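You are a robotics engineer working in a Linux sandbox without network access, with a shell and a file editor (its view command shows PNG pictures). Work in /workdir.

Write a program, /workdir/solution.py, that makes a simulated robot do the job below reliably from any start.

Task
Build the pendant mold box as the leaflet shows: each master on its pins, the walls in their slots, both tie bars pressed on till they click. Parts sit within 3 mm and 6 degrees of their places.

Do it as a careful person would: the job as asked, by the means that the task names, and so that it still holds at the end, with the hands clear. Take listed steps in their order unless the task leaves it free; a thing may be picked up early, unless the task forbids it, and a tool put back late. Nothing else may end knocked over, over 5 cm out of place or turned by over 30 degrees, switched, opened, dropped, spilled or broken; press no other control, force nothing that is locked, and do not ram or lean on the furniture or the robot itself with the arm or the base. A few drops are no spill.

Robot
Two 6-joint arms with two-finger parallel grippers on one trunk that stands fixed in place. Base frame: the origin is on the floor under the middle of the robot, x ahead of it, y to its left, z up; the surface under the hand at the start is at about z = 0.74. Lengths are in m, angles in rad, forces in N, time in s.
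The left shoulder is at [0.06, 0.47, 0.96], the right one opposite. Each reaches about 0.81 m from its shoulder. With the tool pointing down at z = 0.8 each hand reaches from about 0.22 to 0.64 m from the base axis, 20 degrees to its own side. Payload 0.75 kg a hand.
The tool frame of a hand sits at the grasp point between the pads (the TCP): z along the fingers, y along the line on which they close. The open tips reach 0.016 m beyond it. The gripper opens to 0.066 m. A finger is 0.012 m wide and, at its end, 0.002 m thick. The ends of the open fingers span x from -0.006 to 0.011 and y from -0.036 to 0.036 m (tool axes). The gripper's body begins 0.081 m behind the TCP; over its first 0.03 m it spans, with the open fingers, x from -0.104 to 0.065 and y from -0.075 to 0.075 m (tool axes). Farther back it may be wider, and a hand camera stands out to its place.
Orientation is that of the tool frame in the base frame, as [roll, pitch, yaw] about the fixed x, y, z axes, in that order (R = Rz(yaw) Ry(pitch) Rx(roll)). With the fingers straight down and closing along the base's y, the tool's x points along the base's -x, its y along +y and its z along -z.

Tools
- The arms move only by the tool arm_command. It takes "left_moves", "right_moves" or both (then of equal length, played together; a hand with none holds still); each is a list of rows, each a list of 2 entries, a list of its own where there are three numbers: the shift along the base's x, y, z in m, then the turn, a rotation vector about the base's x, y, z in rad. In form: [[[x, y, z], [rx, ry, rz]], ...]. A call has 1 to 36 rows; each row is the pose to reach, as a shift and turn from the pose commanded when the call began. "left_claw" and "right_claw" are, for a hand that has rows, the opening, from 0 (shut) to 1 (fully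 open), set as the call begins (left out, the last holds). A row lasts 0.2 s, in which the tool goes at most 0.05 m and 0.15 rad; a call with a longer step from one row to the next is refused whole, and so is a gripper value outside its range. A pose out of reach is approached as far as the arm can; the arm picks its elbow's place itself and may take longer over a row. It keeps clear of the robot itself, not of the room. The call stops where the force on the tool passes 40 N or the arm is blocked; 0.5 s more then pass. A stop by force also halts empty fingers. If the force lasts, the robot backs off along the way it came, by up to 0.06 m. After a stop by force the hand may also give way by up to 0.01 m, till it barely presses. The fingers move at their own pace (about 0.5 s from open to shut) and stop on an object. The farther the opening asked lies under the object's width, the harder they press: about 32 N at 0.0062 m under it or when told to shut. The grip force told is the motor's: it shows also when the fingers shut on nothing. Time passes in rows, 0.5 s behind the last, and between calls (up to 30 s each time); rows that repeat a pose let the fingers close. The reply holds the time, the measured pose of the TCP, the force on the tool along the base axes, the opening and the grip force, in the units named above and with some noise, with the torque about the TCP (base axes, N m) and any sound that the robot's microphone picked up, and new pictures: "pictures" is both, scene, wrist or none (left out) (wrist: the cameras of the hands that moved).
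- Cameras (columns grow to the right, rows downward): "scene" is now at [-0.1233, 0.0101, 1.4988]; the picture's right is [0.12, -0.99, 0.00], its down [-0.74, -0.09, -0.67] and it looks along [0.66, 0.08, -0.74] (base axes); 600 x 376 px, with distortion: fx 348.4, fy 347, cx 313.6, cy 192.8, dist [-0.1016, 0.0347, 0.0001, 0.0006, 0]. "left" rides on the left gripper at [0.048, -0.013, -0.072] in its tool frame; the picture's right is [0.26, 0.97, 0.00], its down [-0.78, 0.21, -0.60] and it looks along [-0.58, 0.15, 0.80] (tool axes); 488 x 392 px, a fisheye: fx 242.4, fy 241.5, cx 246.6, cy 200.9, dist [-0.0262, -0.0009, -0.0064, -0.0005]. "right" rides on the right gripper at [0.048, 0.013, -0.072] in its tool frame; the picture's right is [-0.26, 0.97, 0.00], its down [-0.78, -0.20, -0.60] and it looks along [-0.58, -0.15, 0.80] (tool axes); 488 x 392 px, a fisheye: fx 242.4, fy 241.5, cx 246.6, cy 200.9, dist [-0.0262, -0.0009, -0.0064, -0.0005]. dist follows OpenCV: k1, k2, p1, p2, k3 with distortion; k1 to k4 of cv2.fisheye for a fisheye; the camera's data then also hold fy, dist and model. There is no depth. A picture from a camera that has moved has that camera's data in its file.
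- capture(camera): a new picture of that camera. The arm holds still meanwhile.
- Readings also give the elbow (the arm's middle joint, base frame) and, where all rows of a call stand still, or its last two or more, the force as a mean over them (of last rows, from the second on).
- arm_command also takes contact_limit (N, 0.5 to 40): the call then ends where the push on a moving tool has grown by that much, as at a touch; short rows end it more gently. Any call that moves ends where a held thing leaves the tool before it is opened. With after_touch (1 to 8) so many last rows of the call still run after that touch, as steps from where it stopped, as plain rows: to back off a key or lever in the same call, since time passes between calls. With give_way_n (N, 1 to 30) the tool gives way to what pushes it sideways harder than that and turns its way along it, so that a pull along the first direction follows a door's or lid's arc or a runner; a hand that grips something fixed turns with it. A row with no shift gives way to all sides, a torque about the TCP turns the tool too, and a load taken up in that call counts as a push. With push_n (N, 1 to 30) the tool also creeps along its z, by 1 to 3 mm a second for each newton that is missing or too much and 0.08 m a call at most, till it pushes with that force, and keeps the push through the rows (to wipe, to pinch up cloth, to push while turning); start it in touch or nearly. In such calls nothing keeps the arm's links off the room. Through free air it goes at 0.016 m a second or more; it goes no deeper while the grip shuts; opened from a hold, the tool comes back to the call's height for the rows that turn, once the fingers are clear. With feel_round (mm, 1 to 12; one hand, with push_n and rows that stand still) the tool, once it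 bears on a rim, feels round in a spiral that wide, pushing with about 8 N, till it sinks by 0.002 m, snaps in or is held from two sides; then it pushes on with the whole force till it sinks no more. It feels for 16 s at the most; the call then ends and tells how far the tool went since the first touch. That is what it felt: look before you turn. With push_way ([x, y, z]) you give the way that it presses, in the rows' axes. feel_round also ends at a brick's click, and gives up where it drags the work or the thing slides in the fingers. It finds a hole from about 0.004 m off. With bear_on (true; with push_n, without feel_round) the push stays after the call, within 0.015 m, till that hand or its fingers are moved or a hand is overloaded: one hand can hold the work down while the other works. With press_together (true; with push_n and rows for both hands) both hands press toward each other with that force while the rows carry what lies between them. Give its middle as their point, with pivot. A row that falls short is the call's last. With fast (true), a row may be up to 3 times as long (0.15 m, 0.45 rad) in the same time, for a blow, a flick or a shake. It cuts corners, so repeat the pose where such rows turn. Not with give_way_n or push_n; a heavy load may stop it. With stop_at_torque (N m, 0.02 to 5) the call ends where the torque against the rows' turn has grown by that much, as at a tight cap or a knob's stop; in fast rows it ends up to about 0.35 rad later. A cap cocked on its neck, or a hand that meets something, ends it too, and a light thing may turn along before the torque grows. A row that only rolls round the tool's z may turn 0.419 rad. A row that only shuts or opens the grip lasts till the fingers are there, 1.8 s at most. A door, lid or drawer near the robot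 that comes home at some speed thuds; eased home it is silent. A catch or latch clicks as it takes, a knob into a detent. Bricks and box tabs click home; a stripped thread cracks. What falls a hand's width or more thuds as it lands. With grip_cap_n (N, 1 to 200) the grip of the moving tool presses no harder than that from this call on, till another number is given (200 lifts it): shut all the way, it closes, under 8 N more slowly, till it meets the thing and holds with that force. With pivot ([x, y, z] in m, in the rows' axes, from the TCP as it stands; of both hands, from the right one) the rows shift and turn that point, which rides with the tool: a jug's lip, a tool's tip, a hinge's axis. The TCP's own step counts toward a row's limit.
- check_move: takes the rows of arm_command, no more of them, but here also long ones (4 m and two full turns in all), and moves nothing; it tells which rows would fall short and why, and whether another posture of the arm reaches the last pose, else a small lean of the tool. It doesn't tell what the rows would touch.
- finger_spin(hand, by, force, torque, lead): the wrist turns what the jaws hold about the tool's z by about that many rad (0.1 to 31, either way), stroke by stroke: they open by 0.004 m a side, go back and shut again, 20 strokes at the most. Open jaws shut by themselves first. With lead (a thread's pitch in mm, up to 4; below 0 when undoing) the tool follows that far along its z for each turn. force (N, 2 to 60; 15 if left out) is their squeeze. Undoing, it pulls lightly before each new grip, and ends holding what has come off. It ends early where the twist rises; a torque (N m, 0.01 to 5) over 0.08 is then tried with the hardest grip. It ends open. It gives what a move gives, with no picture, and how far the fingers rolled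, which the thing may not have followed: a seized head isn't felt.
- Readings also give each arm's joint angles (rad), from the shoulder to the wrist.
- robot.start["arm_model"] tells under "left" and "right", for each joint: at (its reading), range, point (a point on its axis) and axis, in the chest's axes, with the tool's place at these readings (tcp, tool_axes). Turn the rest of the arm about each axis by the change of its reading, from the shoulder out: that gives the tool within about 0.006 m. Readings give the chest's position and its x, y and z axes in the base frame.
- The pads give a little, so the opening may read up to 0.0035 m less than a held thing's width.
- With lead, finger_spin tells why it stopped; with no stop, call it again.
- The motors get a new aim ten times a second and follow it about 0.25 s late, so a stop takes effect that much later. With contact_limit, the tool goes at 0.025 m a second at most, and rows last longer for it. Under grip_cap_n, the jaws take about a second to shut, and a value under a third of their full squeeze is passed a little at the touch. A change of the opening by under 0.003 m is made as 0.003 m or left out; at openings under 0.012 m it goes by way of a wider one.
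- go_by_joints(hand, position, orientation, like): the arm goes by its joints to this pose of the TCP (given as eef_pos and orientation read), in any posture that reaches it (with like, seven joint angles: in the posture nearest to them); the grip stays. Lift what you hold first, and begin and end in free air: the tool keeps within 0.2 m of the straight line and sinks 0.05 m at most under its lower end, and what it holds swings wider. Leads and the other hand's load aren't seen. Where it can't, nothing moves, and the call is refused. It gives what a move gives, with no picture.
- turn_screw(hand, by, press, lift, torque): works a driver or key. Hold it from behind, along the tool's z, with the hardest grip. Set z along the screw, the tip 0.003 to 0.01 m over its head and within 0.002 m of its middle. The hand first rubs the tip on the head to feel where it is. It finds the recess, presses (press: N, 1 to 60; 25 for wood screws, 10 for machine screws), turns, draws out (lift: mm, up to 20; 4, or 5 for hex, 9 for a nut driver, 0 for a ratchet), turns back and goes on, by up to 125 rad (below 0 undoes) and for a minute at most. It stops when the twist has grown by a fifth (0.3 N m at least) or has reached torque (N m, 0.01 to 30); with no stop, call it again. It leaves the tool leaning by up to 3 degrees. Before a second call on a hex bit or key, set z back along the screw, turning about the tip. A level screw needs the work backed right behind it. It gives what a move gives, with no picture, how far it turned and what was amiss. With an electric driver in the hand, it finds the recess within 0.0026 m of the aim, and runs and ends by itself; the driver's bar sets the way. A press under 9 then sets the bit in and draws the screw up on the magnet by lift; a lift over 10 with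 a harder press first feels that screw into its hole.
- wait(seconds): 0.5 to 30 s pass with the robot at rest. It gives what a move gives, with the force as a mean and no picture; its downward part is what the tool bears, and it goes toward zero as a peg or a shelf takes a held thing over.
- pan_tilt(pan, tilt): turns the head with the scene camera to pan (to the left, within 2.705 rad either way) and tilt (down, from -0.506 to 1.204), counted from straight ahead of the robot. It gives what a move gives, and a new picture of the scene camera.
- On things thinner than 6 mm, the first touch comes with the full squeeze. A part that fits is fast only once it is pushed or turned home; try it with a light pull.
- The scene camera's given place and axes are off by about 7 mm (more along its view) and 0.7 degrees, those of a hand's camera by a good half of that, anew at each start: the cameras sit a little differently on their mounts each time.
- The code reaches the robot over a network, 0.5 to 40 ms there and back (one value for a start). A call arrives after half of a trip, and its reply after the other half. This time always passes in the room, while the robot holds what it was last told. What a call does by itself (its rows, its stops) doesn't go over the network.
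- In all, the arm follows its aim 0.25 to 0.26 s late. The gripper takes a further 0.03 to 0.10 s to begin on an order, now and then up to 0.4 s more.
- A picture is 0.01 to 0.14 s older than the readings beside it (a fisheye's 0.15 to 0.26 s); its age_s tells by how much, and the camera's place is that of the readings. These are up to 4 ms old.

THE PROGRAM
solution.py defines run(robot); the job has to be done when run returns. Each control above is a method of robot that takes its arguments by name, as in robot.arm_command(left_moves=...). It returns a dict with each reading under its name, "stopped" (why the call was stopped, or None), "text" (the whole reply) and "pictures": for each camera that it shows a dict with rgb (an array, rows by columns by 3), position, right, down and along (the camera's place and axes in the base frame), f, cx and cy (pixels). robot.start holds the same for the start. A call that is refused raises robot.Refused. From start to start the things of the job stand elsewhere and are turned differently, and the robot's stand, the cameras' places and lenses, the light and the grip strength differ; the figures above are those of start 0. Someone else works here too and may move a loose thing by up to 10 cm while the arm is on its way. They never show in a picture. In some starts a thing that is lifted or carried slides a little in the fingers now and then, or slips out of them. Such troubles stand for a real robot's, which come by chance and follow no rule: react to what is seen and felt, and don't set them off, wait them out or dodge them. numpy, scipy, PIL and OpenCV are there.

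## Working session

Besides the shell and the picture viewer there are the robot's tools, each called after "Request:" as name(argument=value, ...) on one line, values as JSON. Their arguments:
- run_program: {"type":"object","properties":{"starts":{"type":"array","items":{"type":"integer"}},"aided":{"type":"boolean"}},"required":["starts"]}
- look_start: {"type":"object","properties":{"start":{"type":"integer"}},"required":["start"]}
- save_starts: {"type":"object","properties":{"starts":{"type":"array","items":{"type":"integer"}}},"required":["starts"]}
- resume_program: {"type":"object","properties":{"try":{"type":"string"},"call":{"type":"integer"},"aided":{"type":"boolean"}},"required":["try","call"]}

Start 0 reads:
time: 0.0
left_eef_pos: [0.3152, 0.1602, 1.0366]
left_orientation: [3.126, -0.014, 3.138]
left_wrist_force: [0.0, 0.5, -0.1]
left_wrist_torque: [0.01, -0.02, 0.0]
left_finger_gap: 0.0661
left_gripper_force: 0.1
left_joint angles: [0.881, 0.159, 0.0, 1.449, 0.002, 1.559, 0.878]
left_elbow: [0.1271, 0.388, 1.2469]
right_eef_pos: [0.3226, -0.1423, 0.9927]
right_orientation: [-3.126, -0.014, -3.136]
right_wrist_force: [-0.2, 0.9, 0.7]
right_wrist_torque: [0.02, 0.02, -0.01]
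right_finger_gap: 0.0661
right_gripper_force: 0.0
right_joint angles: [0.894, 0.236, 0.0, 1.489, 0.002, 1.44, 0.888]
right_elbow: [0.1399, -0.3701, 1.238]
chest position: [-0.0001, -0.0001, 0.9601]
chest axes: [[1.0, 0.0, 0.0], [0.0, 1.0, 0.0], [0.0, 0.0, 1.0]]
head pan, tilt: [0.12, 0.838]
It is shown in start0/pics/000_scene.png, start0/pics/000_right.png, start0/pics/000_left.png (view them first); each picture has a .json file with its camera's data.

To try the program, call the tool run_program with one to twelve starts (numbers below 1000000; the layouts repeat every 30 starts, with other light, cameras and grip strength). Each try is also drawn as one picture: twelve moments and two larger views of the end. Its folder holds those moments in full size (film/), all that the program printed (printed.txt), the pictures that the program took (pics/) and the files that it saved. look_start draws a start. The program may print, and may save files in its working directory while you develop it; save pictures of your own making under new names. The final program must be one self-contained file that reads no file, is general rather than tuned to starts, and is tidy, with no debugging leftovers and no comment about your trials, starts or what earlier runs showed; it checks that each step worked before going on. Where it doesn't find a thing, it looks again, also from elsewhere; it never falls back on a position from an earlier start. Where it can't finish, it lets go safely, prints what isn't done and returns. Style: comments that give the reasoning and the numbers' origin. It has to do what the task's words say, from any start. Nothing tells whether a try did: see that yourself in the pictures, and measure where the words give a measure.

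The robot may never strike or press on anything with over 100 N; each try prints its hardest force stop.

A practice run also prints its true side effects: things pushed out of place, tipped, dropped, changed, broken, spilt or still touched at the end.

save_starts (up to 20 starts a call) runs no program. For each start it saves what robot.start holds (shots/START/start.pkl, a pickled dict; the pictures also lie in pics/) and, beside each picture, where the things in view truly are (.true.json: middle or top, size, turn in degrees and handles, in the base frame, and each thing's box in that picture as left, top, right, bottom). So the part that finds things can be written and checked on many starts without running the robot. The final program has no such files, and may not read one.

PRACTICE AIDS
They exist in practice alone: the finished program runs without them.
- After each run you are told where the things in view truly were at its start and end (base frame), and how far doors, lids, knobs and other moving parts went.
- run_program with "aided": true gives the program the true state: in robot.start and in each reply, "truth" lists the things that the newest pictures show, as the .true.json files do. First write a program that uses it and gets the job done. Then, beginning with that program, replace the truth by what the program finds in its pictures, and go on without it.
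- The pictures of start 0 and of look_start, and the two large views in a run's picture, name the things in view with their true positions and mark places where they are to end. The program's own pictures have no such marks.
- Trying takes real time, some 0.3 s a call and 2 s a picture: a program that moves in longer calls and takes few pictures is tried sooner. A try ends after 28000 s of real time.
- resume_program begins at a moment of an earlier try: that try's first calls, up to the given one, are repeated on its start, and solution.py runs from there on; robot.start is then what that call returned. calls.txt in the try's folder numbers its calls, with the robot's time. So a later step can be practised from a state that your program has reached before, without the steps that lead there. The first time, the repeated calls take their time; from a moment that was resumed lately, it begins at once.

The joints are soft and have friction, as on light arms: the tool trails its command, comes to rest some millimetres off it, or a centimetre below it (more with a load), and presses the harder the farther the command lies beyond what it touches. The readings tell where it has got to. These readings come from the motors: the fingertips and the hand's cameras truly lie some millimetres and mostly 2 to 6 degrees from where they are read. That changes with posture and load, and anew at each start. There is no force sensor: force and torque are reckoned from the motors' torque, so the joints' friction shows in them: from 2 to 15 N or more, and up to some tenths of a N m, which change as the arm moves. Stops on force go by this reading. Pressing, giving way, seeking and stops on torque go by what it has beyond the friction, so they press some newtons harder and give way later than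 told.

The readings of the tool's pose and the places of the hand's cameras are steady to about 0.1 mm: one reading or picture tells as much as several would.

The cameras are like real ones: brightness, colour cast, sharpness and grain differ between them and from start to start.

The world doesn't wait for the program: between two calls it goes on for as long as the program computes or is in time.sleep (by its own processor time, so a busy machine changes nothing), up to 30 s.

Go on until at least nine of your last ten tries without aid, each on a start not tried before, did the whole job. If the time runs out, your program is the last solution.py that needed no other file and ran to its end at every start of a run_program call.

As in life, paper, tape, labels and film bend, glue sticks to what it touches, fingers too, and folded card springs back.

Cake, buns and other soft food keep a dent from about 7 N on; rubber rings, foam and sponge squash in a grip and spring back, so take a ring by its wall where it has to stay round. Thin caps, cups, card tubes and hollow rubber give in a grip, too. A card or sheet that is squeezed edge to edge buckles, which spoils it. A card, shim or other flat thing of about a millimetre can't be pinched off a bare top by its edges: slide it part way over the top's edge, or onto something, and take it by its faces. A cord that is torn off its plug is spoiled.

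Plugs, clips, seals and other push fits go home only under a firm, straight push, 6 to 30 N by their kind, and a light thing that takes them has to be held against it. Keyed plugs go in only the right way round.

```bash
cd /workdir; ls -laR . | head -50; for f in start0/pics/*.json; do echo $f; cat $f; echo; done; nproc; python3 -c "import cv2, scipy, numpy; print(cv2.__version__, scipy.__version__, numpy.__version__)"
```

```text
.:
total 16
drwxr-xr-x  4 agent agent 4096 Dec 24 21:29 .
drwxr-xr-x 22 root  root  4096 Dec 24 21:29 ..
drwxr-xr-x  2 agent agent 4096 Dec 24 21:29 pics
drwxr-xr-x  3 agent agent 4096 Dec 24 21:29 start0

./pics:
total 8
drwxr-xr-x 2 agent agent 4096 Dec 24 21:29 .
drwxr-xr-x 4 agent agent 4096 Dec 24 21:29 ..

./start0:
total 12
drwxr-xr-x 3 agent agent 4096 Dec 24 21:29 .
drwxr-xr-x 4 agent agent 4096 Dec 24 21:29 ..
drwxr-xr-x 2 agent agent 4096 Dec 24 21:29 pics

./start0/pics:
total 988
drwxr-xr-x 2 agent agent   4096 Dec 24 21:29 .
drwxr-xr-x 3 agent agent   4096 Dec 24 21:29 ..
-rw-r--r-- 1 agent agent    277 Jan  1  1970 000_left.json
-rw-r--r-- 1 agent agent 322507 Jan  1  1970 000_left.png
-rw-r--r-- 1 agent agent    279 Jan  1  1970 000_right.json
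-rw-r--r-- 1 agent agent 289253 Jan  1  1970 000_right.png
-rw-r--r-- 1 agent agent    274 Jan  1  1970 000_scene.json
-rw-r--r-- 1 agent agent 375907 Jan  1  1970 000_scene.png
start0/pics/000_left.json
{"position": [0.2666, 0.1459, 1.1092], "right": [-0.2528, 0.9673, 0.0189], "down": [0.7848, 0.1936, 0.5887], "along": [0.5658, 0.1636, -0.8082], "f": 242.4, "cx": 246.6, "cy": 200.9, "fy": 241.5, "dist": [-0.0262, -0.0009, -0.0064, -0.0005], "model": "fisheye", "age_s": 0.177}
start0/pics/000_right.json
{"position": [0.2745, -0.1292, 1.0654], "right": [0.2506, 0.9678, -0.0195], "down": [0.7847, -0.1913, 0.5897], "along": [0.567, -0.1631, -0.8074], "f": 242.4, "cx": 246.6, "cy": 200.9, "fy": 241.5, "dist": [-0.0262, -0.0009, -0.0064, -0.0005], "model": "fisheye", "age_s": 0.199}
start0/pics/000_scene.json
{"position": [-0.1233, 0.0101, 1.4988], "right": [0.1194, -0.9928, 0.0], "down": [-0.7373, -0.0887, -0.6697], "along": [0.6649, 0.08, -0.7427], "f": 348.4, "cx": 313.6, "cy": 192.8, "fy": 347.0, "dist": [-0.1016, 0.0347, 0.0001, 0.0006, 0], "model": "radial", "age_s": 0.04}
2
4.12.0 1.16.1 2.3.5
```

View /workdir/start0/pics/000_scene.png

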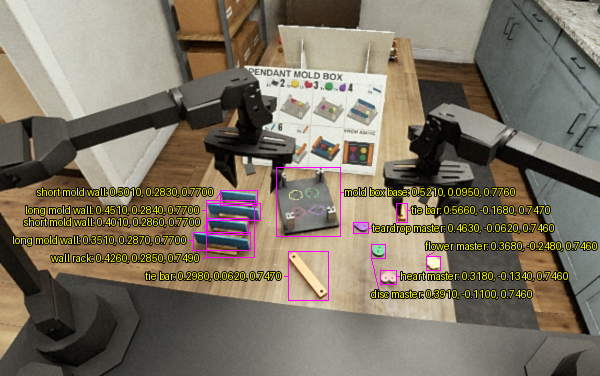

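View /workdir/start0/pics/000_right.png

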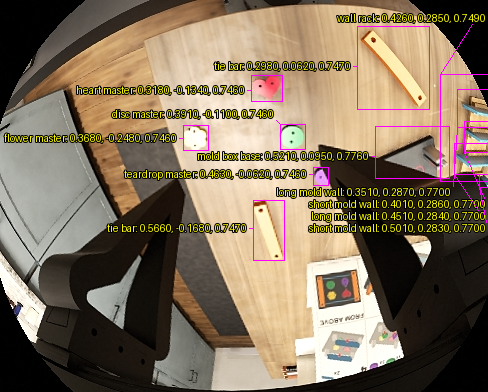

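View /workdir/start0/pics/000_left.png

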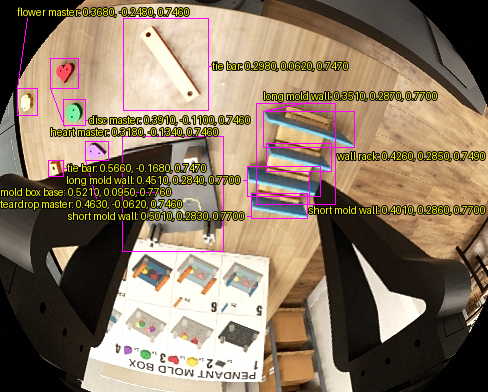

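Request:
save_starts(starts=[0,1,2,3,4,5,6,7,8,9,10,11,12,13,14,15,16,17,18,19])

```text
shots/0: start.pkl, pics/000_scene.true.json, pics/000_right.true.json, pics/000_left.true.json
shots/1: start.pkl, pics/000_scene.true.json, pics/000_right.true.json, pics/000_left.true.json
shots/2: start.pkl, pics/000_scene.true.json, pics/000_right.true.json, pics/000_left.true.json
shots/3: start.pkl, pics/000_scene.true.json, pics/000_right.true.json, pics/000_left.true.json
shots/4: start.pkl, pics/000_scene.true.json, pics/000_right.true.json, pics/000_left.true.json
shots/5: start.pkl, pics/000_scene.true.json, pics/000_right.true.json, pics/000_left.true.json
shots/6: start.pkl, pics/000_scene.true.json, pics/000_right.true.json, pics/000_left.true.json
shots/7: start.pkl, pics/000_scene.true.json, pics/000_right.true.json, pics/000_left.true.json
shots/8: start.pkl, pics/000_scene.true.json, pics/000_right.true.json, pics/000_left.true.json
shots/9: start.pkl, pics/000_scene.true.json, pics/000_right.true.json, pics/000_left.true.json
shots/10: start.pkl, pics/000_scene.true.json, pics/000_right.true.json, pics/000_left.true.json
shots/11: start.pkl, pics/000_scene.true.json, pics/000_right.true.json, pics/000_left.true.json
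shots/12: start.pkl, pics/000_scene.true.json, pics/000_right.true.json, pics/000_left.true.json
shots/13: start.pkl, pics/000_scene.true.json, pics/000_right.true.json, pics/000_left.true.json
shots/14: start.pkl, pics/000_scene.true.json, pics/000_right.true.json, pics/000_left.true.json
shots/15: start.pkl, pics/000_scene.true.json, pics/000_right.true.json, pics/000_left.true.json
shots/16: start.pkl, pics/000_scene.true.json, pics/000_right.true.json, pics/000_left.true.json
shots/17: start.pkl, pics/000_scene.true.json, pics/000_right.true.json, pics/000_left.true.json
shots/18: start.pkl, pics/000_scene.true.json, pics/000_right.true.json, pics/000_left.true.json
shots/19: start.pkl, pics/000_scene.true.json, pics/000_right.true.json, pics/000_left.true.json
```

Request:
look_start(start=1)

```text
time: 0.0
left_eef_pos: [0.3884, 0.2865, 0.9924]
left_orientation: [3.131, -0.019, 3.14]
left_wrist_force: [-0.7, -0.8, -0.2]
left_wrist_torque: [0.04, -0.02, 0.02]
left_finger_gap: 0.066
left_gripper_force: 0.0
left_joint angles: [0.51, 0.093, 0.0, 1.682, 0.0, 1.389, 0.506]
left_elbow: [0.1361, 0.4281, 1.253]
right_eef_pos: [0.2844, -0.0487, 1.0551]
right_orientation: [-3.122, -0.01, -3.136]
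right_wrist_force: [-0.1, 0.1, -0.6]
right_wrist_torque: [-0.03, 0.01, 0.03]
right_finger_gap: 0.066
right_gripper_force: 0.2
right_joint angles: [1.082, 0.457, 0.0, 0.939, 0.002, 1.766, 1.075]
right_elbow: [0.1471, -0.306, 1.203]
chest position: [-0.0001, 0.0, 0.9599]
chest axes: [[1.0, 0.0, 0.0], [0.0, 1.0, 0.0], [0.0, 0.0, 1.0]]
head pan, tilt: [-0.021, 0.829]
pictures: runs/002_start1/pics/000_scene.png, runs/002_start1/pics/000_right.png, runs/002_start1/pics/000_left.png
```

```bash
cd /workdir; cat shots/0/pics/000_scene.true.json; echo; ls -R shots/0; python3 -c "
import pickle
d=pickle.load(open('shots/0/start.pkl','rb'))
for k,v in d.items():
    if k=='pictures':
        for c,p in v.items(): print(c,{a:(b if a!='rgb' else b.shape) for a,b in p.items()})
    else: print(k,':',v)
"
```

```text
{"time_s": 0.0, "things": [{"name": "mold box base", "centre": [0.521, 0.095, 0.776], "size": [0.19, 0.15, 0.072], "yaw": 18.0, "tilt": 0, "foot_top_z": [0.74, 0.812], "box": [276, 167, 340, 236]}, {"name": "heart master", "centre": [0.318, -0.134, 0.746], "size": [0.038, 0.034, 0.011], "yaw": 96.0, "tilt": 0, "foot_top_z": [0.74, 0.751], "box": [380, 270, 396, 284]}, {"name": "flower master", "centre": [0.368, -0.248, 0.746], "size": [0.035, 0.033, 0.011], "yaw": 166.0, "tilt": 0, "foot_top_z": [0.74, 0.751], "box": [426, 256, 440, 270]}, {"name": "teardrop master", "centre": [0.463, -0.062, 0.746], "size": [0.029, 0.04, 0.011], "yaw": -5.0, "tilt": 0, "foot_top_z": [0.74, 0.751], "box": [353, 222, 368, 233]}, {"name": "disc master", "centre": [0.391, -0.11, 0.746], "size": [0.034, 0.034, 0.011], "yaw": 73.0, "tilt": 0, "foot_top_z": [0.74, 0.751], "box": [371, 244, 385, 258]}, {"name": "long mold wall", "centre": [0.351, 0.287, 0.77], "size": [0.142, 0.005, 0.045], "yaw":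 -92.0, "tilt": 0, "foot_top_z": [0.748, 0.793], "box": [193, 232, 250, 250]}, {"name": "short mold wall", "centre": [0.401, 0.286, 0.77], "size": [0.102, 0.005, 0.045], "yaw": -92.0, "tilt": 0, "foot_top_z": [0.748, 0.793], "box": [207, 218, 248, 234]}, {"name": "long mold wall", "centre": [0.451, 0.284, 0.77], "size": [0.142, 0.005, 0.045], "yaw": -92.0, "tilt": 0, "foot_top_z": [0.748, 0.793], "box": [206, 203, 260, 220]}, {"name": "short mold wall", "centre": [0.501, 0.283, 0.77], "size": [0.102, 0.005, 0.045], "yaw": -92.0, "tilt": 0, "foot_top_z": [0.748, 0.793], "box": [220, 190, 257, 205]}, {"name": "tie bar", "centre": [0.298, 0.062, 0.747], "size": [0.022, 0.136, 0.014], "yaw": -47.0, "tilt": 0, "foot_top_z": [0.74, 0.754], "box": [288, 251, 328, 300]}, {"name": "tie bar", "centre": [0.566, -0.168, 0.747], "size": [0.022, 0.136, 0.014], "yaw": 97.0, "tilt": 0, "foot_top_z": [0.74, 0.754], "box": [396, 203, 407, 222]}, {"name": "wall rack", "centre": [0.426, 0.285, 0.749], "size": [0.08, 0.19, 0.019], "yaw": -92.0, "tilt": 0, "foot_top_z": [0.74, 0.759], "box": [206, 200, 254, 257]}]}
shots/0:
pics
start.pkl

shots/0/pics:
000_left.json
000_left.png
000_left.true.json
000_right.json
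000_right.png
000_right.true.json
000_scene.json
000_scene.png
000_scene.true.json
stopped : None
text : time: 0.0
left_eef_pos: [0.3152, 0.1602, 1.0366]
left_orientation: [3.126, -0.014, 3.138]
left_wrist_force: [0.0, 0.5, -0.1]
left_wrist_torque: [0.01, -0.02, 0.0]
left_finger_gap: 0.0661
left_gripper_force: 0.1
left_joint angles: [0.881, 0.159, 0.0, 1.449, 0.002, 1.559, 0.878]
left_elbow: [0.1271, 0.388, 1.2469]
right_eef_pos: [0.3226, -0.1423, 0.9927]
right_orientation: [-3.126, -0.014, -3.136]
right_wrist_force: [-0.2, 0.9, 0.7]
right_wrist_torque: [0.02, 0.02, -0.01]
right_finger_gap: 0.0661
right_gripper_force: 0.0
right_joint angles: [0.894, 0.236, 0.0, 1.489, 0.002, 1.44, 0.888]
right_elbow: [0.1399, -0.3701, 1.238]
chest position: [-0.0001, -0.0001, 0.9601]
chest axes: [[1.0, 0.0, 0.0], [0.0, 1.0, 0.0], [0.0, 0.0, 1.0]]
head pan, tilt: [0.12, 0.838]
time : 0.0
left_eef_pos : [0.3152, 0.1602, 1.0366]
left_orientation : [3.126, -0.014, 3.138]
left_wrist_force : [0.0, 0.5, -0.1]
left_wrist_torque : [0.01, -0.02, 0.0]
left_finger_gap : 0.0661
left_gripper_force : 0.1
left_joint angles : [0.881, 0.159, 0.0, 1.449, 0.002, 1.559, 0.878]
left_elbow : [0.1271, 0.388, 1.2469]
right_eef_pos : [0.3226, -0.1423, 0.9927]
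right_orientation : [-3.126, -0.014, -3.136]
right_wrist_force : [-0.2, 0.9, 0.7]
right_wrist_torque : [0.02, 0.02, -0.01]
right_finger_gap : 0.0661
right_gripper_force : 0.0
right_joint angles : [0.894, 0.236, 0.0, 1.489, 0.002, 1.44, 0.888]
right_elbow : [0.1399, -0.3701, 1.238]
chest position : [-0.0001, -0.0001, 0.9601]
chest axes : [[1.0, 0.0, 0.0], [0.0, 1.0, 0.0], [0.0, 0.0, 1.0]]
head pan, tilt : [0.12, 0.838]
scene {'position': array([-0.1233,  0.0101,  1.4988]), 'right': array([ 0.1194, -0.9928,  0.    ]), 'down': array([-0.7373, -0.0887, -0.6697]), 'along': array([ 0.6649,  0.08  , -0.7427]), 'f': 348.4, 'cx': 313.6, 'cy': 192.8, 'fy': 347.0, 'dist': array([-1.016e-01,  3.470e-02,  1.000e-04,  6.000e-04,  0.000e+00]), 'model': 'radial', 'age_s': 0.04, 'rgb': (376, 600, 3)}
right {'position': array([ 0.2745, -0.1292,  1.0654]), 'right': array([ 0.2506,  0.9678, -0.0195]), 'down': array([ 0.7847, -0.1913,  0.5897]), 'along': array([ 0.567 , -0.1631, -0.8074]), 'f': 242.4, 'cx': 246.6, 'cy': 200.9, 'fy': 241.5, 'dist': array([-0.0262, -0.0009, -0.0064, -0.0005]), 'model': 'fisheye', 'age_s': 0.199, 'rgb': (392, 488, 3)}
left {'position': array([0.2666, 0.1459, 1.1092]), 'right': array([-0.2528,  0.9673,  0.0189]), 'down': array([0.7848, 0.1936, 0.5887]), 'along': array([ 0.5658,  0.1636, -0.8082]), 'f': 242.4, 'cx': 246.6, 'cy': 200.9, 'fy': 241.5, 'dist': array([-0.0262, -0.0009, -0.0064, -0.0005]), 'model': 'fisheye', 'age_s': 0.177, 'rgb': (392, 488, 3)}
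arm_model : {'left': {'at': [0.88139, 0.15795, 0.0, 1.44845, 0.0014, 1.55771, 0.8772], 'range': [[-3.05433, 3.05433], [-1.81514, 1.22173], [0.0, 0.0], [0.03491, 3.10669], [-3.05433, 3.05433], [-1.8326, 2.19911], [-3.05433, 3.05433]], 'point': [[0.06, 0.47, -0.048], [0.06, 0.47, 0.0], [0.06, 0.47, 0.0], [0.1274, 0.3882, 0.2869], [0.2546, 0.234, 0.2798], [0.3182, 0.1569, 0.2762], [0.3165, 0.1586, 0.1715]], 'axis': [[0.0, 0.0, -1.0], [0.7716, 0.6361, 0.0], [0.0, 0.0, 0.0], [0.7716, 0.6361, 0.0], [-0.6357, 0.7711, 0.0356], [0.7715, 0.6362, -0.0015], [0.0155, -0.0165, 0.9997]], 'slides': [False, False, False, False, False, False, False], 'tcp': [0.3151, 0.1602, 0.0765], 'tool_axes': [[-0.9999, 0.0031, 0.0147], [0.0034, 0.9999, 0.0164], [-0.0147, 0.0165, -0.9998]]}, 'right': {'at': [0.89431, 0.2351, 0.0, 1.48877, 0.00105, 1.43972, 0.88785], 'range': [[-3.05433, 3.05433], [-1.81514, 1.22173], [0.0, 0.0], [0.03491, 3.10669], [-3.05433, 3.05433], [-1.8326, 2.19911], [-3.05433, 3.05433]], 'point': [[0.06, -0.47, -0.0481], [0.06, -0.47, 0.0], [0.06, -0.47, 0.0], [0.14, -0.3704, 0.2779], [0.2637, -0.2162, 0.2474], [0.3256, -0.1391, 0.2322], [0.3241, -0.1409, 0.1275]], 'axis': [[0.0, 0.0, 1.0], [-0.7798, 0.626, 0.0], [0.0, 0.0, 0.0], [-0.7798, 0.626, 0.0], [0.6187, 0.7707, -0.1523], [-0.7797, 0.6261, 0.001], [-0.0145, -0.0164, -0.9998]], 'slides': [False, False, False, False, False, False, False], 'tcp': [0.3228, -0.1424, 0.0325], 'tool_axes': [[-0.9999, -0.0055, 0.0137], [-0.0057, 0.9999, -0.0163], [-0.0137, -0.0164, -0.9998]]}}
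```

View /workdir/runs/002_start1/pics/000_scene.png

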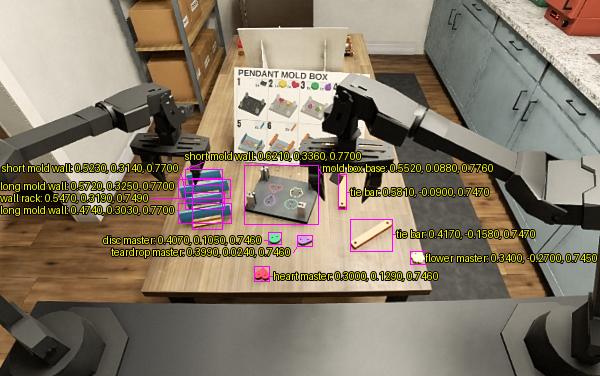

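Request:
save_starts(starts=[20,21,22,23,24,25,26,27,28,29])

```text
shots/20: start.pkl, pics/000_scene.true.json, pics/000_right.true.json, pics/000_left.true.json
shots/21: start.pkl, pics/000_scene.true.json, pics/000_right.true.json, pics/000_left.true.json
shots/22: start.pkl, pics/000_scene.true.json, pics/000_right.true.json, pics/000_left.true.json
shots/23: start.pkl, pics/000_scene.true.json, pics/000_right.true.json, pics/000_left.true.json
shots/24: start.pkl, pics/000_scene.true.json, pics/000_right.true.json, pics/000_left.true.json
shots/25: start.pkl, pics/000_scene.true.json, pics/000_right.true.json, pics/000_left.true.json
shots/26: start.pkl, pics/000_scene.true.json, pics/000_right.true.json, pics/000_left.true.json
shots/27: start.pkl, pics/000_scene.true.json, pics/000_right.true.json, pics/000_left.true.json
shots/28: start.pkl, pics/000_scene.true.json, pics/000_right.true.json, pics/000_left.true.json
shots/29: start.pkl, pics/000_scene.true.json, pics/000_right.true.json, pics/000_left.true.json
```

```bash
cd /workdir; cat > lay.py <<'E'
import json,pickle
for s in range(30):
    T={}
    for c in ['scene','left','right']:
        for t in json.load(open(f'shots/{s}/pics/000_{c}.true.json'))['things']:
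            T[(t['name'],tuple(t['centre']))]=t
    d=pickle.load(open(f'shots/{s}/start.pkl','rb'))
    print('==',s,len(T),d['head pan, tilt'],d['left_eef_pos'],d['right_eef_pos'])
    print('  '+' | '.join(f"{t['name'].replace(' master','').replace(' mold wall','W')} {t['centre'][0]:.3f},{t['centre'][1]:.3f} {t['yaw']:.0f}" + (f" sz{t['size']}" if s<0 else '') for t in T.values()))
E
python3 lay.py; python3 - <<'E'
import json,collections
S=collections.Counter()
for s in range(30):
    for t in json.load(open(f'/workdir/shots/{s}/pics/000_scene.true.json'))['things']:
        S[(t['name'],tuple(t['size']),tuple(t['foot_top_z']),t['tilt'])]+=1
for k in sorted(S): print(k,S[k])
E
```

```text
== 0 12 [0.12, 0.838] [0.3152, 0.1602, 1.0366] [0.3226, -0.1423, 0.9927]
  mold box base 0.521,0.095 18 | heart 0.318,-0.134 96 | flower 0.368,-0.248 166 | teardrop 0.463,-0.062 -5 | disc 0.391,-0.110 73 | longW 0.351,0.287 -92 | shortW 0.401,0.286 -92 | longW 0.451,0.284 -92 | shortW 0.501,0.283 -92 | tie bar 0.298,0.062 -47 | tie bar 0.566,-0.168 97 | wall rack 0.426,0.285 -92
== 1 12 [-0.021, 0.829] [0.3884, 0.2865, 0.9924] [0.2844, -0.0487, 1.0551]
  mold box base 0.552,0.088 -106 | heart 0.300,0.129 84 | flower 0.340,-0.270 -161 | teardrop 0.399,0.024 175 | disc 0.407,0.105 13 | longW 0.474,0.303 -77 | shortW 0.523,0.314 -77 | longW 0.572,0.325 -77 | shortW 0.621,0.336 -77 | tie bar 0.417,-0.158 34 | tie bar 0.581,-0.090 84 | wall rack 0.547,0.319 -77
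== 2 12 [0.188, 0.766] [0.3608, 0.2104, 0.9804] [0.279, -0.0764, 1.0487]
  mold box base 0.560,0.074 124 | heart 0.316,-0.055 -86 | flower 0.292,-0.256 -107 | teardrop 0.343,0.142 -54 | disc 0.582,-0.093 144 | longW 0.462,0.291 -73 | shortW 0.510,0.305 -73 | longW 0.558,0.320 -73 | shortW 0.606,0.334 -73 | tie bar 0.468,-0.168 -8 | tie bar 0.640,-0.209 6 | wall rack 0.534,0.312 -73
== 3 12 [0.098, 0.768] [0.2863, 0.0442, 1.0366] [0.3996, -0.2221, 1.0108]
  mold box base 0.480,-0.036 -151 | heart 0.307,0.026 -141 | flower 0.376,-0.283 31 | teardrop 0.249,-0.182 89 | disc 0.309,-0.283 122 | longW 0.374,0.201 -114 | shortW 0.420,0.181 -114 | longW 0.465,0.160 -114 | shortW 0.511,0.140 -114 | tie bar 0.622,-0.289 133 | tie bar 0.455,-0.261 -21 | wall rack 0.442,0.170 -114
== 4 12 [0.11, 0.698] [0.3169, 0.1576, 1.0353] [0.2798, -0.0705, 1.0483]
  mold box base 0.571,0.047 15 | heart 0.415,-0.137 175 | flower 0.319,-0.010 -92 | teardrop 0.393,-0.054 -19 | disc 0.538,-0.198 89 | longW 0.336,0.239 -73 | shortW 0.384,0.254 -73 | longW 0.431,0.269 -73 | shortW 0.479,0.284 -73 | tie bar 0.362,0.074 -88 | tie bar 0.644,-0.182 -157 | wall rack 0.407,0.261 -73
== 5 12 [-0.166, 0.984] [0.3196, 0.1514, 1.0378] [0.3365, -0.1037, 1.0211]
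  mold box base 0.468,-0.007 -69 | heart 0.277,0.046 -103 | flower 0.289,-0.036 64 | teardrop 0.220,-0.297 -135 | disc 0.221,-0.026 131 | longW 0.230,0.219 -103 | shortW 0.279,0.208 -103 | longW 0.328,0.197 -103 | shortW 0.377,0.186 -103 | tie bar 0.329,-0.239 40 | tie bar 0.501,-0.242 -54 | wall rack 0.303,0.202 -103
== 6 12 [-0.03, 1.004] [0.3781, 0.2642, 1.0241] [0.3269, -0.1337, 1.0395]
  mold box base 0.484,0.067 73 | heart 0.499,-0.242 143 | flower 0.521,-0.127 58 | teardrop 0.277,-0.283 -8 | disc 0.319,-0.210 -113 | longW 0.262,0.266 -76 | shortW 0.311,0.278 -76 | longW 0.359,0.290 -76 | shortW 0.408,0.302 -76 | tie bar 0.269,0.068 94 | tie bar 0.325,-0.081 -177 | wall rack 0.335,0.284 -76
== 7 12 [0.288, 1.012] [0.3977, 0.3347, 0.9809] [0.3476, -0.0486, 0.9816]
  mold box base 0.606,0.156 -81 | heart 0.459,0.171 122 | flower 0.325,-0.075 -169 | teardrop 0.342,0.065 -173 | disc 0.406,0.073 87 | longW 0.336,0.389 -94 | shortW 0.386,0.386 -94 | longW 0.436,0.383 -94 | shortW 0.486,0.380 -94 | tie bar 0.479,-0.114 -161 | tie bar 0.603,-0.063 -133 | wall rack 0.411,0.385 -94
== 8 12 [-0.072, 0.817] [0.2698, 0.1048, 1.0585] [0.3633, -0.2056, 1.0137]
  mold box base 0.544,0.034 -78 | heart 0.391,-0.067 -124 | flower 0.274,-0.259 45 | teardrop 0.273,-0.052 3 | disc 0.601,-0.108 -179 | longW 0.272,0.286 -108 | shortW 0.319,0.271 -108 | longW 0.367,0.255 -108 | shortW 0.414,0.240 -108 | tie bar 0.389,0.043 -27 | tie bar 0.467,-0.239 66 | wall rack 0.343,0.263 -108
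== 9 13 [0.054, 0.932] [0.4387, 0.3329, 0.9874] [0.2758, -0.0852, 1.0476]
  mold box base 0.387,0.086 -166 | heart 0.267,-0.055 -94 | flower 0.346,-0.054 142 | teardrop 0.443,-0.093 140 | disc 0.341,-0.122 -146 | longW 0.330,0.283 -62 | shortW 0.374,0.306 -62 | longW 0.418,0.329 -62 | shortW 0.463,0.353 -62 | tie bar 0.403,-0.202 5 | tie bar 0.515,-0.146 170 | wall rack 0.396,0.318 -62 | pendant mold box leaflet 0.690,-0.004 -90
== 10 12 [-0.101, 0.859] [0.3115, 0.1676, 1.0753] [0.3154, -0.1601, 1.0438]
  mold box base 0.469,-0.059 33 | heart 0.196,-0.318 -75 | flower 0.292,0.050 164 | teardrop 0.239,-0.121 -145 | disc 0.230,0.009 162 | longW 0.244,0.202 -108 | shortW 0.291,0.186 -108 | longW 0.339,0.171 -108 | shortW 0.386,0.155 -108 | tie bar 0.344,-0.267 -118 | tie bar 0.504,-0.253 -41 | wall rack 0.315,0.178 -108
== 11 13 [-0.321, 1.011] [0.3854, 0.1607, 0.9766] [0.3179, -0.1544, 1.0233]
  mold box base 0.410,0.018 92 | heart 0.275,-0.194 -176 | flower 0.269,-0.068 177 | teardrop 0.532,-0.191 58 | disc 0.534,-0.079 124 | longW 0.284,0.181 -68 | shortW 0.330,0.200 -68 | longW 0.376,0.218 -68 | shortW 0.423,0.237 -68 | tie bar 0.329,-0.310 -88 | tie bar 0.443,-0.172 -4 | wall rack 0.353,0.209 -68 | pendant mold box leaflet 0.729,0.001 -88
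== 12 13 [0.414, 0.799] [0.2612, 0.1261, 1.0701] [0.3399, -0.0913, 1.0045]
  mold box base 0.423,0.103 -111 | heart 0.422,-0.236 -112 | flower 0.503,-0.201 -35 | teardrop 0.344,-0.102 96 | disc 0.421,-0.156 -102 | longW 0.302,0.336 -98 | shortW 0.351,0.329 -98 | longW 0.401,0.322 -98 | shortW 0.450,0.315 -98 | tie bar 0.572,-0.130 -76 | tie bar 0.461,-0.061 89 | wall rack 0.376,0.325 -98 | pendant mold box leaflet 0.679,0.161 -94
== 13 12 [0.068, 0.897] [0.3147, 0.1625, 1.061] [0.3325, -0.1167, 0.9796]
  mold box base 0.528,0.101 67 | heart 0.294,0.016 103 | flower 0.583,-0.146 141 | teardrop 0.306,-0.089 23 | disc 0.366,0.025 103 | longW 0.303,0.322 -96 | shortW 0.353,0.317 -96 | longW 0.403,0.312 -96 | shortW 0.452,0.306 -96 | tie bar 0.578,-0.074 101 | tie bar 0.374,-0.208 104 | wall rack 0.378,0.314 -96
== 14 12 [0.035, 1.044] [0.3723, 0.3143, 1.0829] [0.3489, -0.0389, 0.9543]
  mold box base 0.515,0.111 105 | heart 0.354,0.229 -93 | flower 0.256,0.186 -164 | teardrop 0.345,0.075 -15 | disc 0.249,0.057 -162 | longW 0.267,0.310 -68 | shortW 0.314,0.329 -68 | longW 0.360,0.348 -68 | shortW 0.406,0.367 -68 | tie bar 0.399,-0.117 -1 | tie bar 0.569,-0.100 179 | wall rack 0.337,0.339 -68
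== 15 12 [0.07, 0.81] [0.3108, 0.1692, 1.0482] [0.3315, -0.1203, 0.9915]
  mold box base 0.511,0.092 -67 | heart 0.256,-0.024 -147 | flower 0.378,-0.239 122 | teardrop 0.291,-0.086 8 | disc 0.354,-0.009 79 | longW 0.353,0.307 -81 | shortW 0.402,0.314 -81 | longW 0.452,0.322 -81 | shortW 0.501,0.330 -81 | tie bar 0.408,-0.123 -5 | tie bar 0.518,-0.143 -119 | wall rack 0.427,0.318 -81
== 16 13 [-0.021, 1.066] [0.4081, 0.2619, 1.011] [0.3456, -0.0656, 1.0155]
  mold box base 0.347,0.072 179 | heart 0.197,0.178 90 | flower 0.383,-0.166 161 | teardrop 0.232,-0.053 -110 | disc 0.246,-0.167 56 | longW 0.309,0.238 -87 | shortW 0.359,0.241 -87 | longW 0.409,0.243 -87 | shortW 0.459,0.246 -87 | tie bar 0.493,-0.195 -149 | tie bar 0.506,0.090 -150 | wall rack 0.384,0.242 -87 | pendant mold box leaflet 0.710,0.041 -85
== 17 12 [-0.073, 0.878] [0.3288, 0.1298, 0.9902] [0.3278, -0.13, 1.0326]
  mold box base 0.507,0.021 -143 | heart 0.368,-0.234 -94 | flower 0.569,-0.143 -85 | teardrop 0.640,-0.172 -44 | disc 0.310,-0.217 149 | longW 0.305,0.204 -74 | shortW 0.353,0.218 -74 | longW 0.401,0.231 -74 | shortW 0.449,0.245 -74 | tie bar 0.266,0.050 148 | tie bar 0.595,-0.276 93 | wall rack 0.377,0.224 -74
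== 18 12 [0.093, 0.843] [0.2815, 0.0662, 1.077] [0.4464, -0.2966, 1.0172]
  mold box base 0.469,-0.032 90 | heart 0.356,-0.312 -70 | flower 0.458,-0.275 -159 | teardrop 0.271,-0.164 54 | disc 0.311,-0.098 77 | longW 0.289,0.174 -103 | shortW 0.337,0.163 -103 | longW 0.386,0.151 -103 | shortW 0.434,0.139 -103 | tie bar 0.483,-0.205 101 | tie bar 0.221,-0.281 143 | wall rack 0.362,0.157 -103
== 19 12 [0.129, 0.956] [0.3454, 0.0702, 0.9877] [0.3689, -0.246, 1.0251]
  mold box base 0.482,-0.061 130 | heart 0.313,-0.110 0 | flower 0.262,-0.312 -154 | teardrop 0.483,-0.330 -17 | disc 0.262,-0.017 -6 | longW 0.276,0.156 -85 | shortW 0.326,0.160 -85 | longW 0.376,0.164 -85 | shortW 0.426,0.168 -85 | tie bar 0.337,-0.338 -174 | tie bar 0.587,-0.332 8 | wall rack 0.351,0.162 -85
== 20 12 [0.314, 1.007] [0.4013, 0.2, 0.9898] [0.3345, -0.1107, 0.9939]
  mold box base 0.517,0.037 142 | heart 0.293,-0.215 -10 | flower 0.310,0.031 -179 | teardrop 0.289,-0.278 -9 | disc 0.356,0.086 -98 | longW 0.284,0.279 -112 | shortW 0.331,0.260 -112 | longW 0.377,0.242 -112 | shortW 0.423,0.223 -112 | tie bar 0.397,-0.187 4 | tie bar 0.538,-0.238 -17 | wall rack 0.354,0.251 -112
== 21 13 [0.195, 1.026] [0.3576, 0.2165, 0.9908] [0.3429, -0.0787, 0.9832]
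  mold box base 0.424,0.131 175 | heart 0.336,-0.078 133 | flower 0.246,-0.108 27 | teardrop 0.271,0.084 -5 | disc 0.504,-0.158 130 | longW 0.382,0.332 -86 | shortW 0.431,0.336 -86 | longW 0.481,0.339 -86 | shortW 0.531,0.343 -86 | tie bar 0.431,-0.196 -16 | tie bar 0.316,-0.226 -77 | wall rack 0.456,0.337 -86 | pendant mold box leaflet 0.753,0.125 -101
== 22 13 [0.391, 0.84] [0.4444, 0.2821, 1.0062] [0.3485, -0.0445, 0.9881]
  mold box base 0.486,0.124 -38 | heart 0.316,-0.027 159 | flower 0.260,-0.190 131 | teardrop 0.329,0.113 -162 | disc 0.248,0.069 31 | longW 0.254,0.327 -82 | shortW 0.303,0.334 -82 | longW 0.353,0.341 -82 | shortW 0.402,0.347 -82 | tie bar 0.416,-0.084 -14 | tie bar 0.510,-0.094 18 | wall rack 0.328,0.337 -82 | pendant mold box leaflet 0.800,0.161 -78
== 23 12 [0.08, 0.97] [0.3638, 0.205, 0.9901] [0.3461, -0.0649, 1.0216]
  mold box base 0.524,0.100 -176 | heart 0.282,0.175 145 | flower 0.270,-0.023 123 | teardrop 0.361,0.127 -123 | disc 0.333,-0.094 -180 | longW 0.401,0.316 -115 | shortW 0.446,0.295 -115 | longW 0.492,0.275 -115 | shortW 0.537,0.254 -115 | tie bar 0.458,-0.119 -179 | tie bar 0.586,-0.047 -72 | wall rack 0.469,0.285 -115
== 24 12 [-0.049, 1.08] [0.3962, 0.28, 0.983] [0.3472, -0.0535, 1.0086]
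  mold box base 0.528,0.153 8 | heart 0.370,0.126 -37 | flower 0.366,-0.010 -44 | teardrop 0.376,-0.187 176 | disc 0.556,0.021 126 | longW 0.321,0.311 -63 | shortW 0.365,0.334 -63 | longW 0.410,0.357 -63 | shortW 0.454,0.379 -63 | tie bar 0.404,-0.098 -67 | tie bar 0.594,-0.126 -166 | wall rack 0.387,0.345 -63
== 25 12 [0.227, 1.005] [0.3299, 0.1278, 0.9878] [0.3498, -0.2283, 1.0437]
  mold box base 0.432,-0.042 91 | heart 0.253,0.117 -28 | flower 0.274,-0.090 -12 | teardrop 0.247,-0.266 -1 | disc 0.386,-0.319 -65 | longW 0.321,0.215 -102 | shortW 0.370,0.204 -102 | longW 0.419,0.194 -102 | shortW 0.468,0.184 -102 | tie bar 0.559,-0.244 -139 | tie bar 0.355,-0.240 86 | wall rack 0.395,0.199 -102
== 26 12 [0.471, 1.058] [0.2608, 0.1272, 1.075] [0.3303, -0.124, 0.9967]
  mold box base 0.483,0.075 -89 | heart 0.515,-0.106 25 | flower 0.294,-0.037 -129 | teardrop 0.338,0.056 12 | disc 0.294,-0.217 -65 | longW 0.299,0.335 -122 | shortW 0.341,0.308 -122 | longW 0.383,0.282 -122 | shortW 0.425,0.255 -122 | tie bar 0.299,-0.123 113 | tie bar 0.444,-0.118 -2 | wall rack 0.362,0.295 -122
== 27 13 [-0.127, 1.011] [0.349, 0.2307, 1.0579] [0.3375, -0.1033, 1.0272]
  mold box base 0.427,0.053 165 | heart 0.319,-0.095 58 | flower 0.498,-0.164 81 | teardrop 0.233,-0.265 40 | disc 0.226,-0.149 -107 | longW 0.243,0.238 -69 | shortW 0.290,0.257 -69 | longW 0.336,0.275 -69 | shortW 0.383,0.293 -69 | tie bar 0.376,-0.158 -180 | tie bar 0.249,0.070 -15 | wall rack 0.313,0.266 -69 | pendant mold box leaflet 0.739,-0.081 -83
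== 28 12 [-0.014, 0.766] [0.4254, 0.4029, 1.0706] [0.3504, 0.0076, 0.9531]
  mold box base 0.565,0.140 89 | heart 0.438,0.059 12 | flower 0.342,-0.004 -29 | teardrop 0.309,0.090 62 | disc 0.533,-0.077 40 | longW 0.311,0.384 -103 | shortW 0.359,0.373 -103 | longW 0.408,0.361 -103 | shortW 0.457,0.350 -103 | tie bar 0.478,-0.010 -93 | tie bar 0.427,0.187 -156 | wall rack 0.384,0.367 -103
== 29 12 [-0.014, 0.998] [0.345, 0.2373, 1.0448] [0.2784, -0.0746, 1.0583]
  mold box base 0.474,0.072 -171 | heart 0.505,-0.185 -168 | flower 0.326,-0.053 71 | teardrop 0.505,-0.254 2 | disc 0.421,-0.079 176 | longW 0.298,0.262 -97 | shortW 0.348,0.256 -97 | longW 0.398,0.250 -97 | shortW 0.447,0.244 -97 | tie bar 0.340,-0.272 -66 | tie bar 0.575,-0.131 -19 | wall rack 0.373,0.253 -97
('disc master', (0.034, 0.034, 0.011), (0.74, 0.751), 0) 30
('flower master', (0.035, 0.033, 0.011), (0.74, 0.751), 0) 30
('heart master', (0.038, 0.034, 0.011), (0.74, 0.751), 0) 30
('long mold wall', (0.142, 0.005, 0.045), (0.748, 0.793), 0) 60
('mold box base', (0.19, 0.15, 0.072), (0.74, 0.812), 0) 30
('pendant mold box leaflet', (0.42, 0.193, 0.265), (0.74, 1.005), 0) 7
('short mold wall', (0.102, 0.005, 0.045), (0.748, 0.793), 0) 60
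('teardrop master', (0.029, 0.04, 0.011), (0.74, 0.751), 0) 30
('tie bar', (0.022, 0.136, 0.014), (0.74, 0.754), 0) 60
('wall rack', (0.08, 0.19, 0.019), (0.74, 0.759), 0) 30
```

```bash
cd /workdir; mkdir -p v; python3 - <<'E'
import pickle,numpy as np,cv2
for g in range(5):
    ims=[]
    for s in range(g*6,g*6+6):
        d=pickle.load(open(f'shots/{s}/start.pkl','rb'))
        im=d['pictures']['scene']['rgb'][:,:,::-1].copy()
        cv2.putText(im,str(s),(10,30),0,1,(0,255,255),2)
        ims.append(im)
    cv2.imwrite(f'v/m{g}.png',np.vstack([np.hstack(ims[:3]),np.hstack(ims[3:])]))
E
```

```text
(no output)
```

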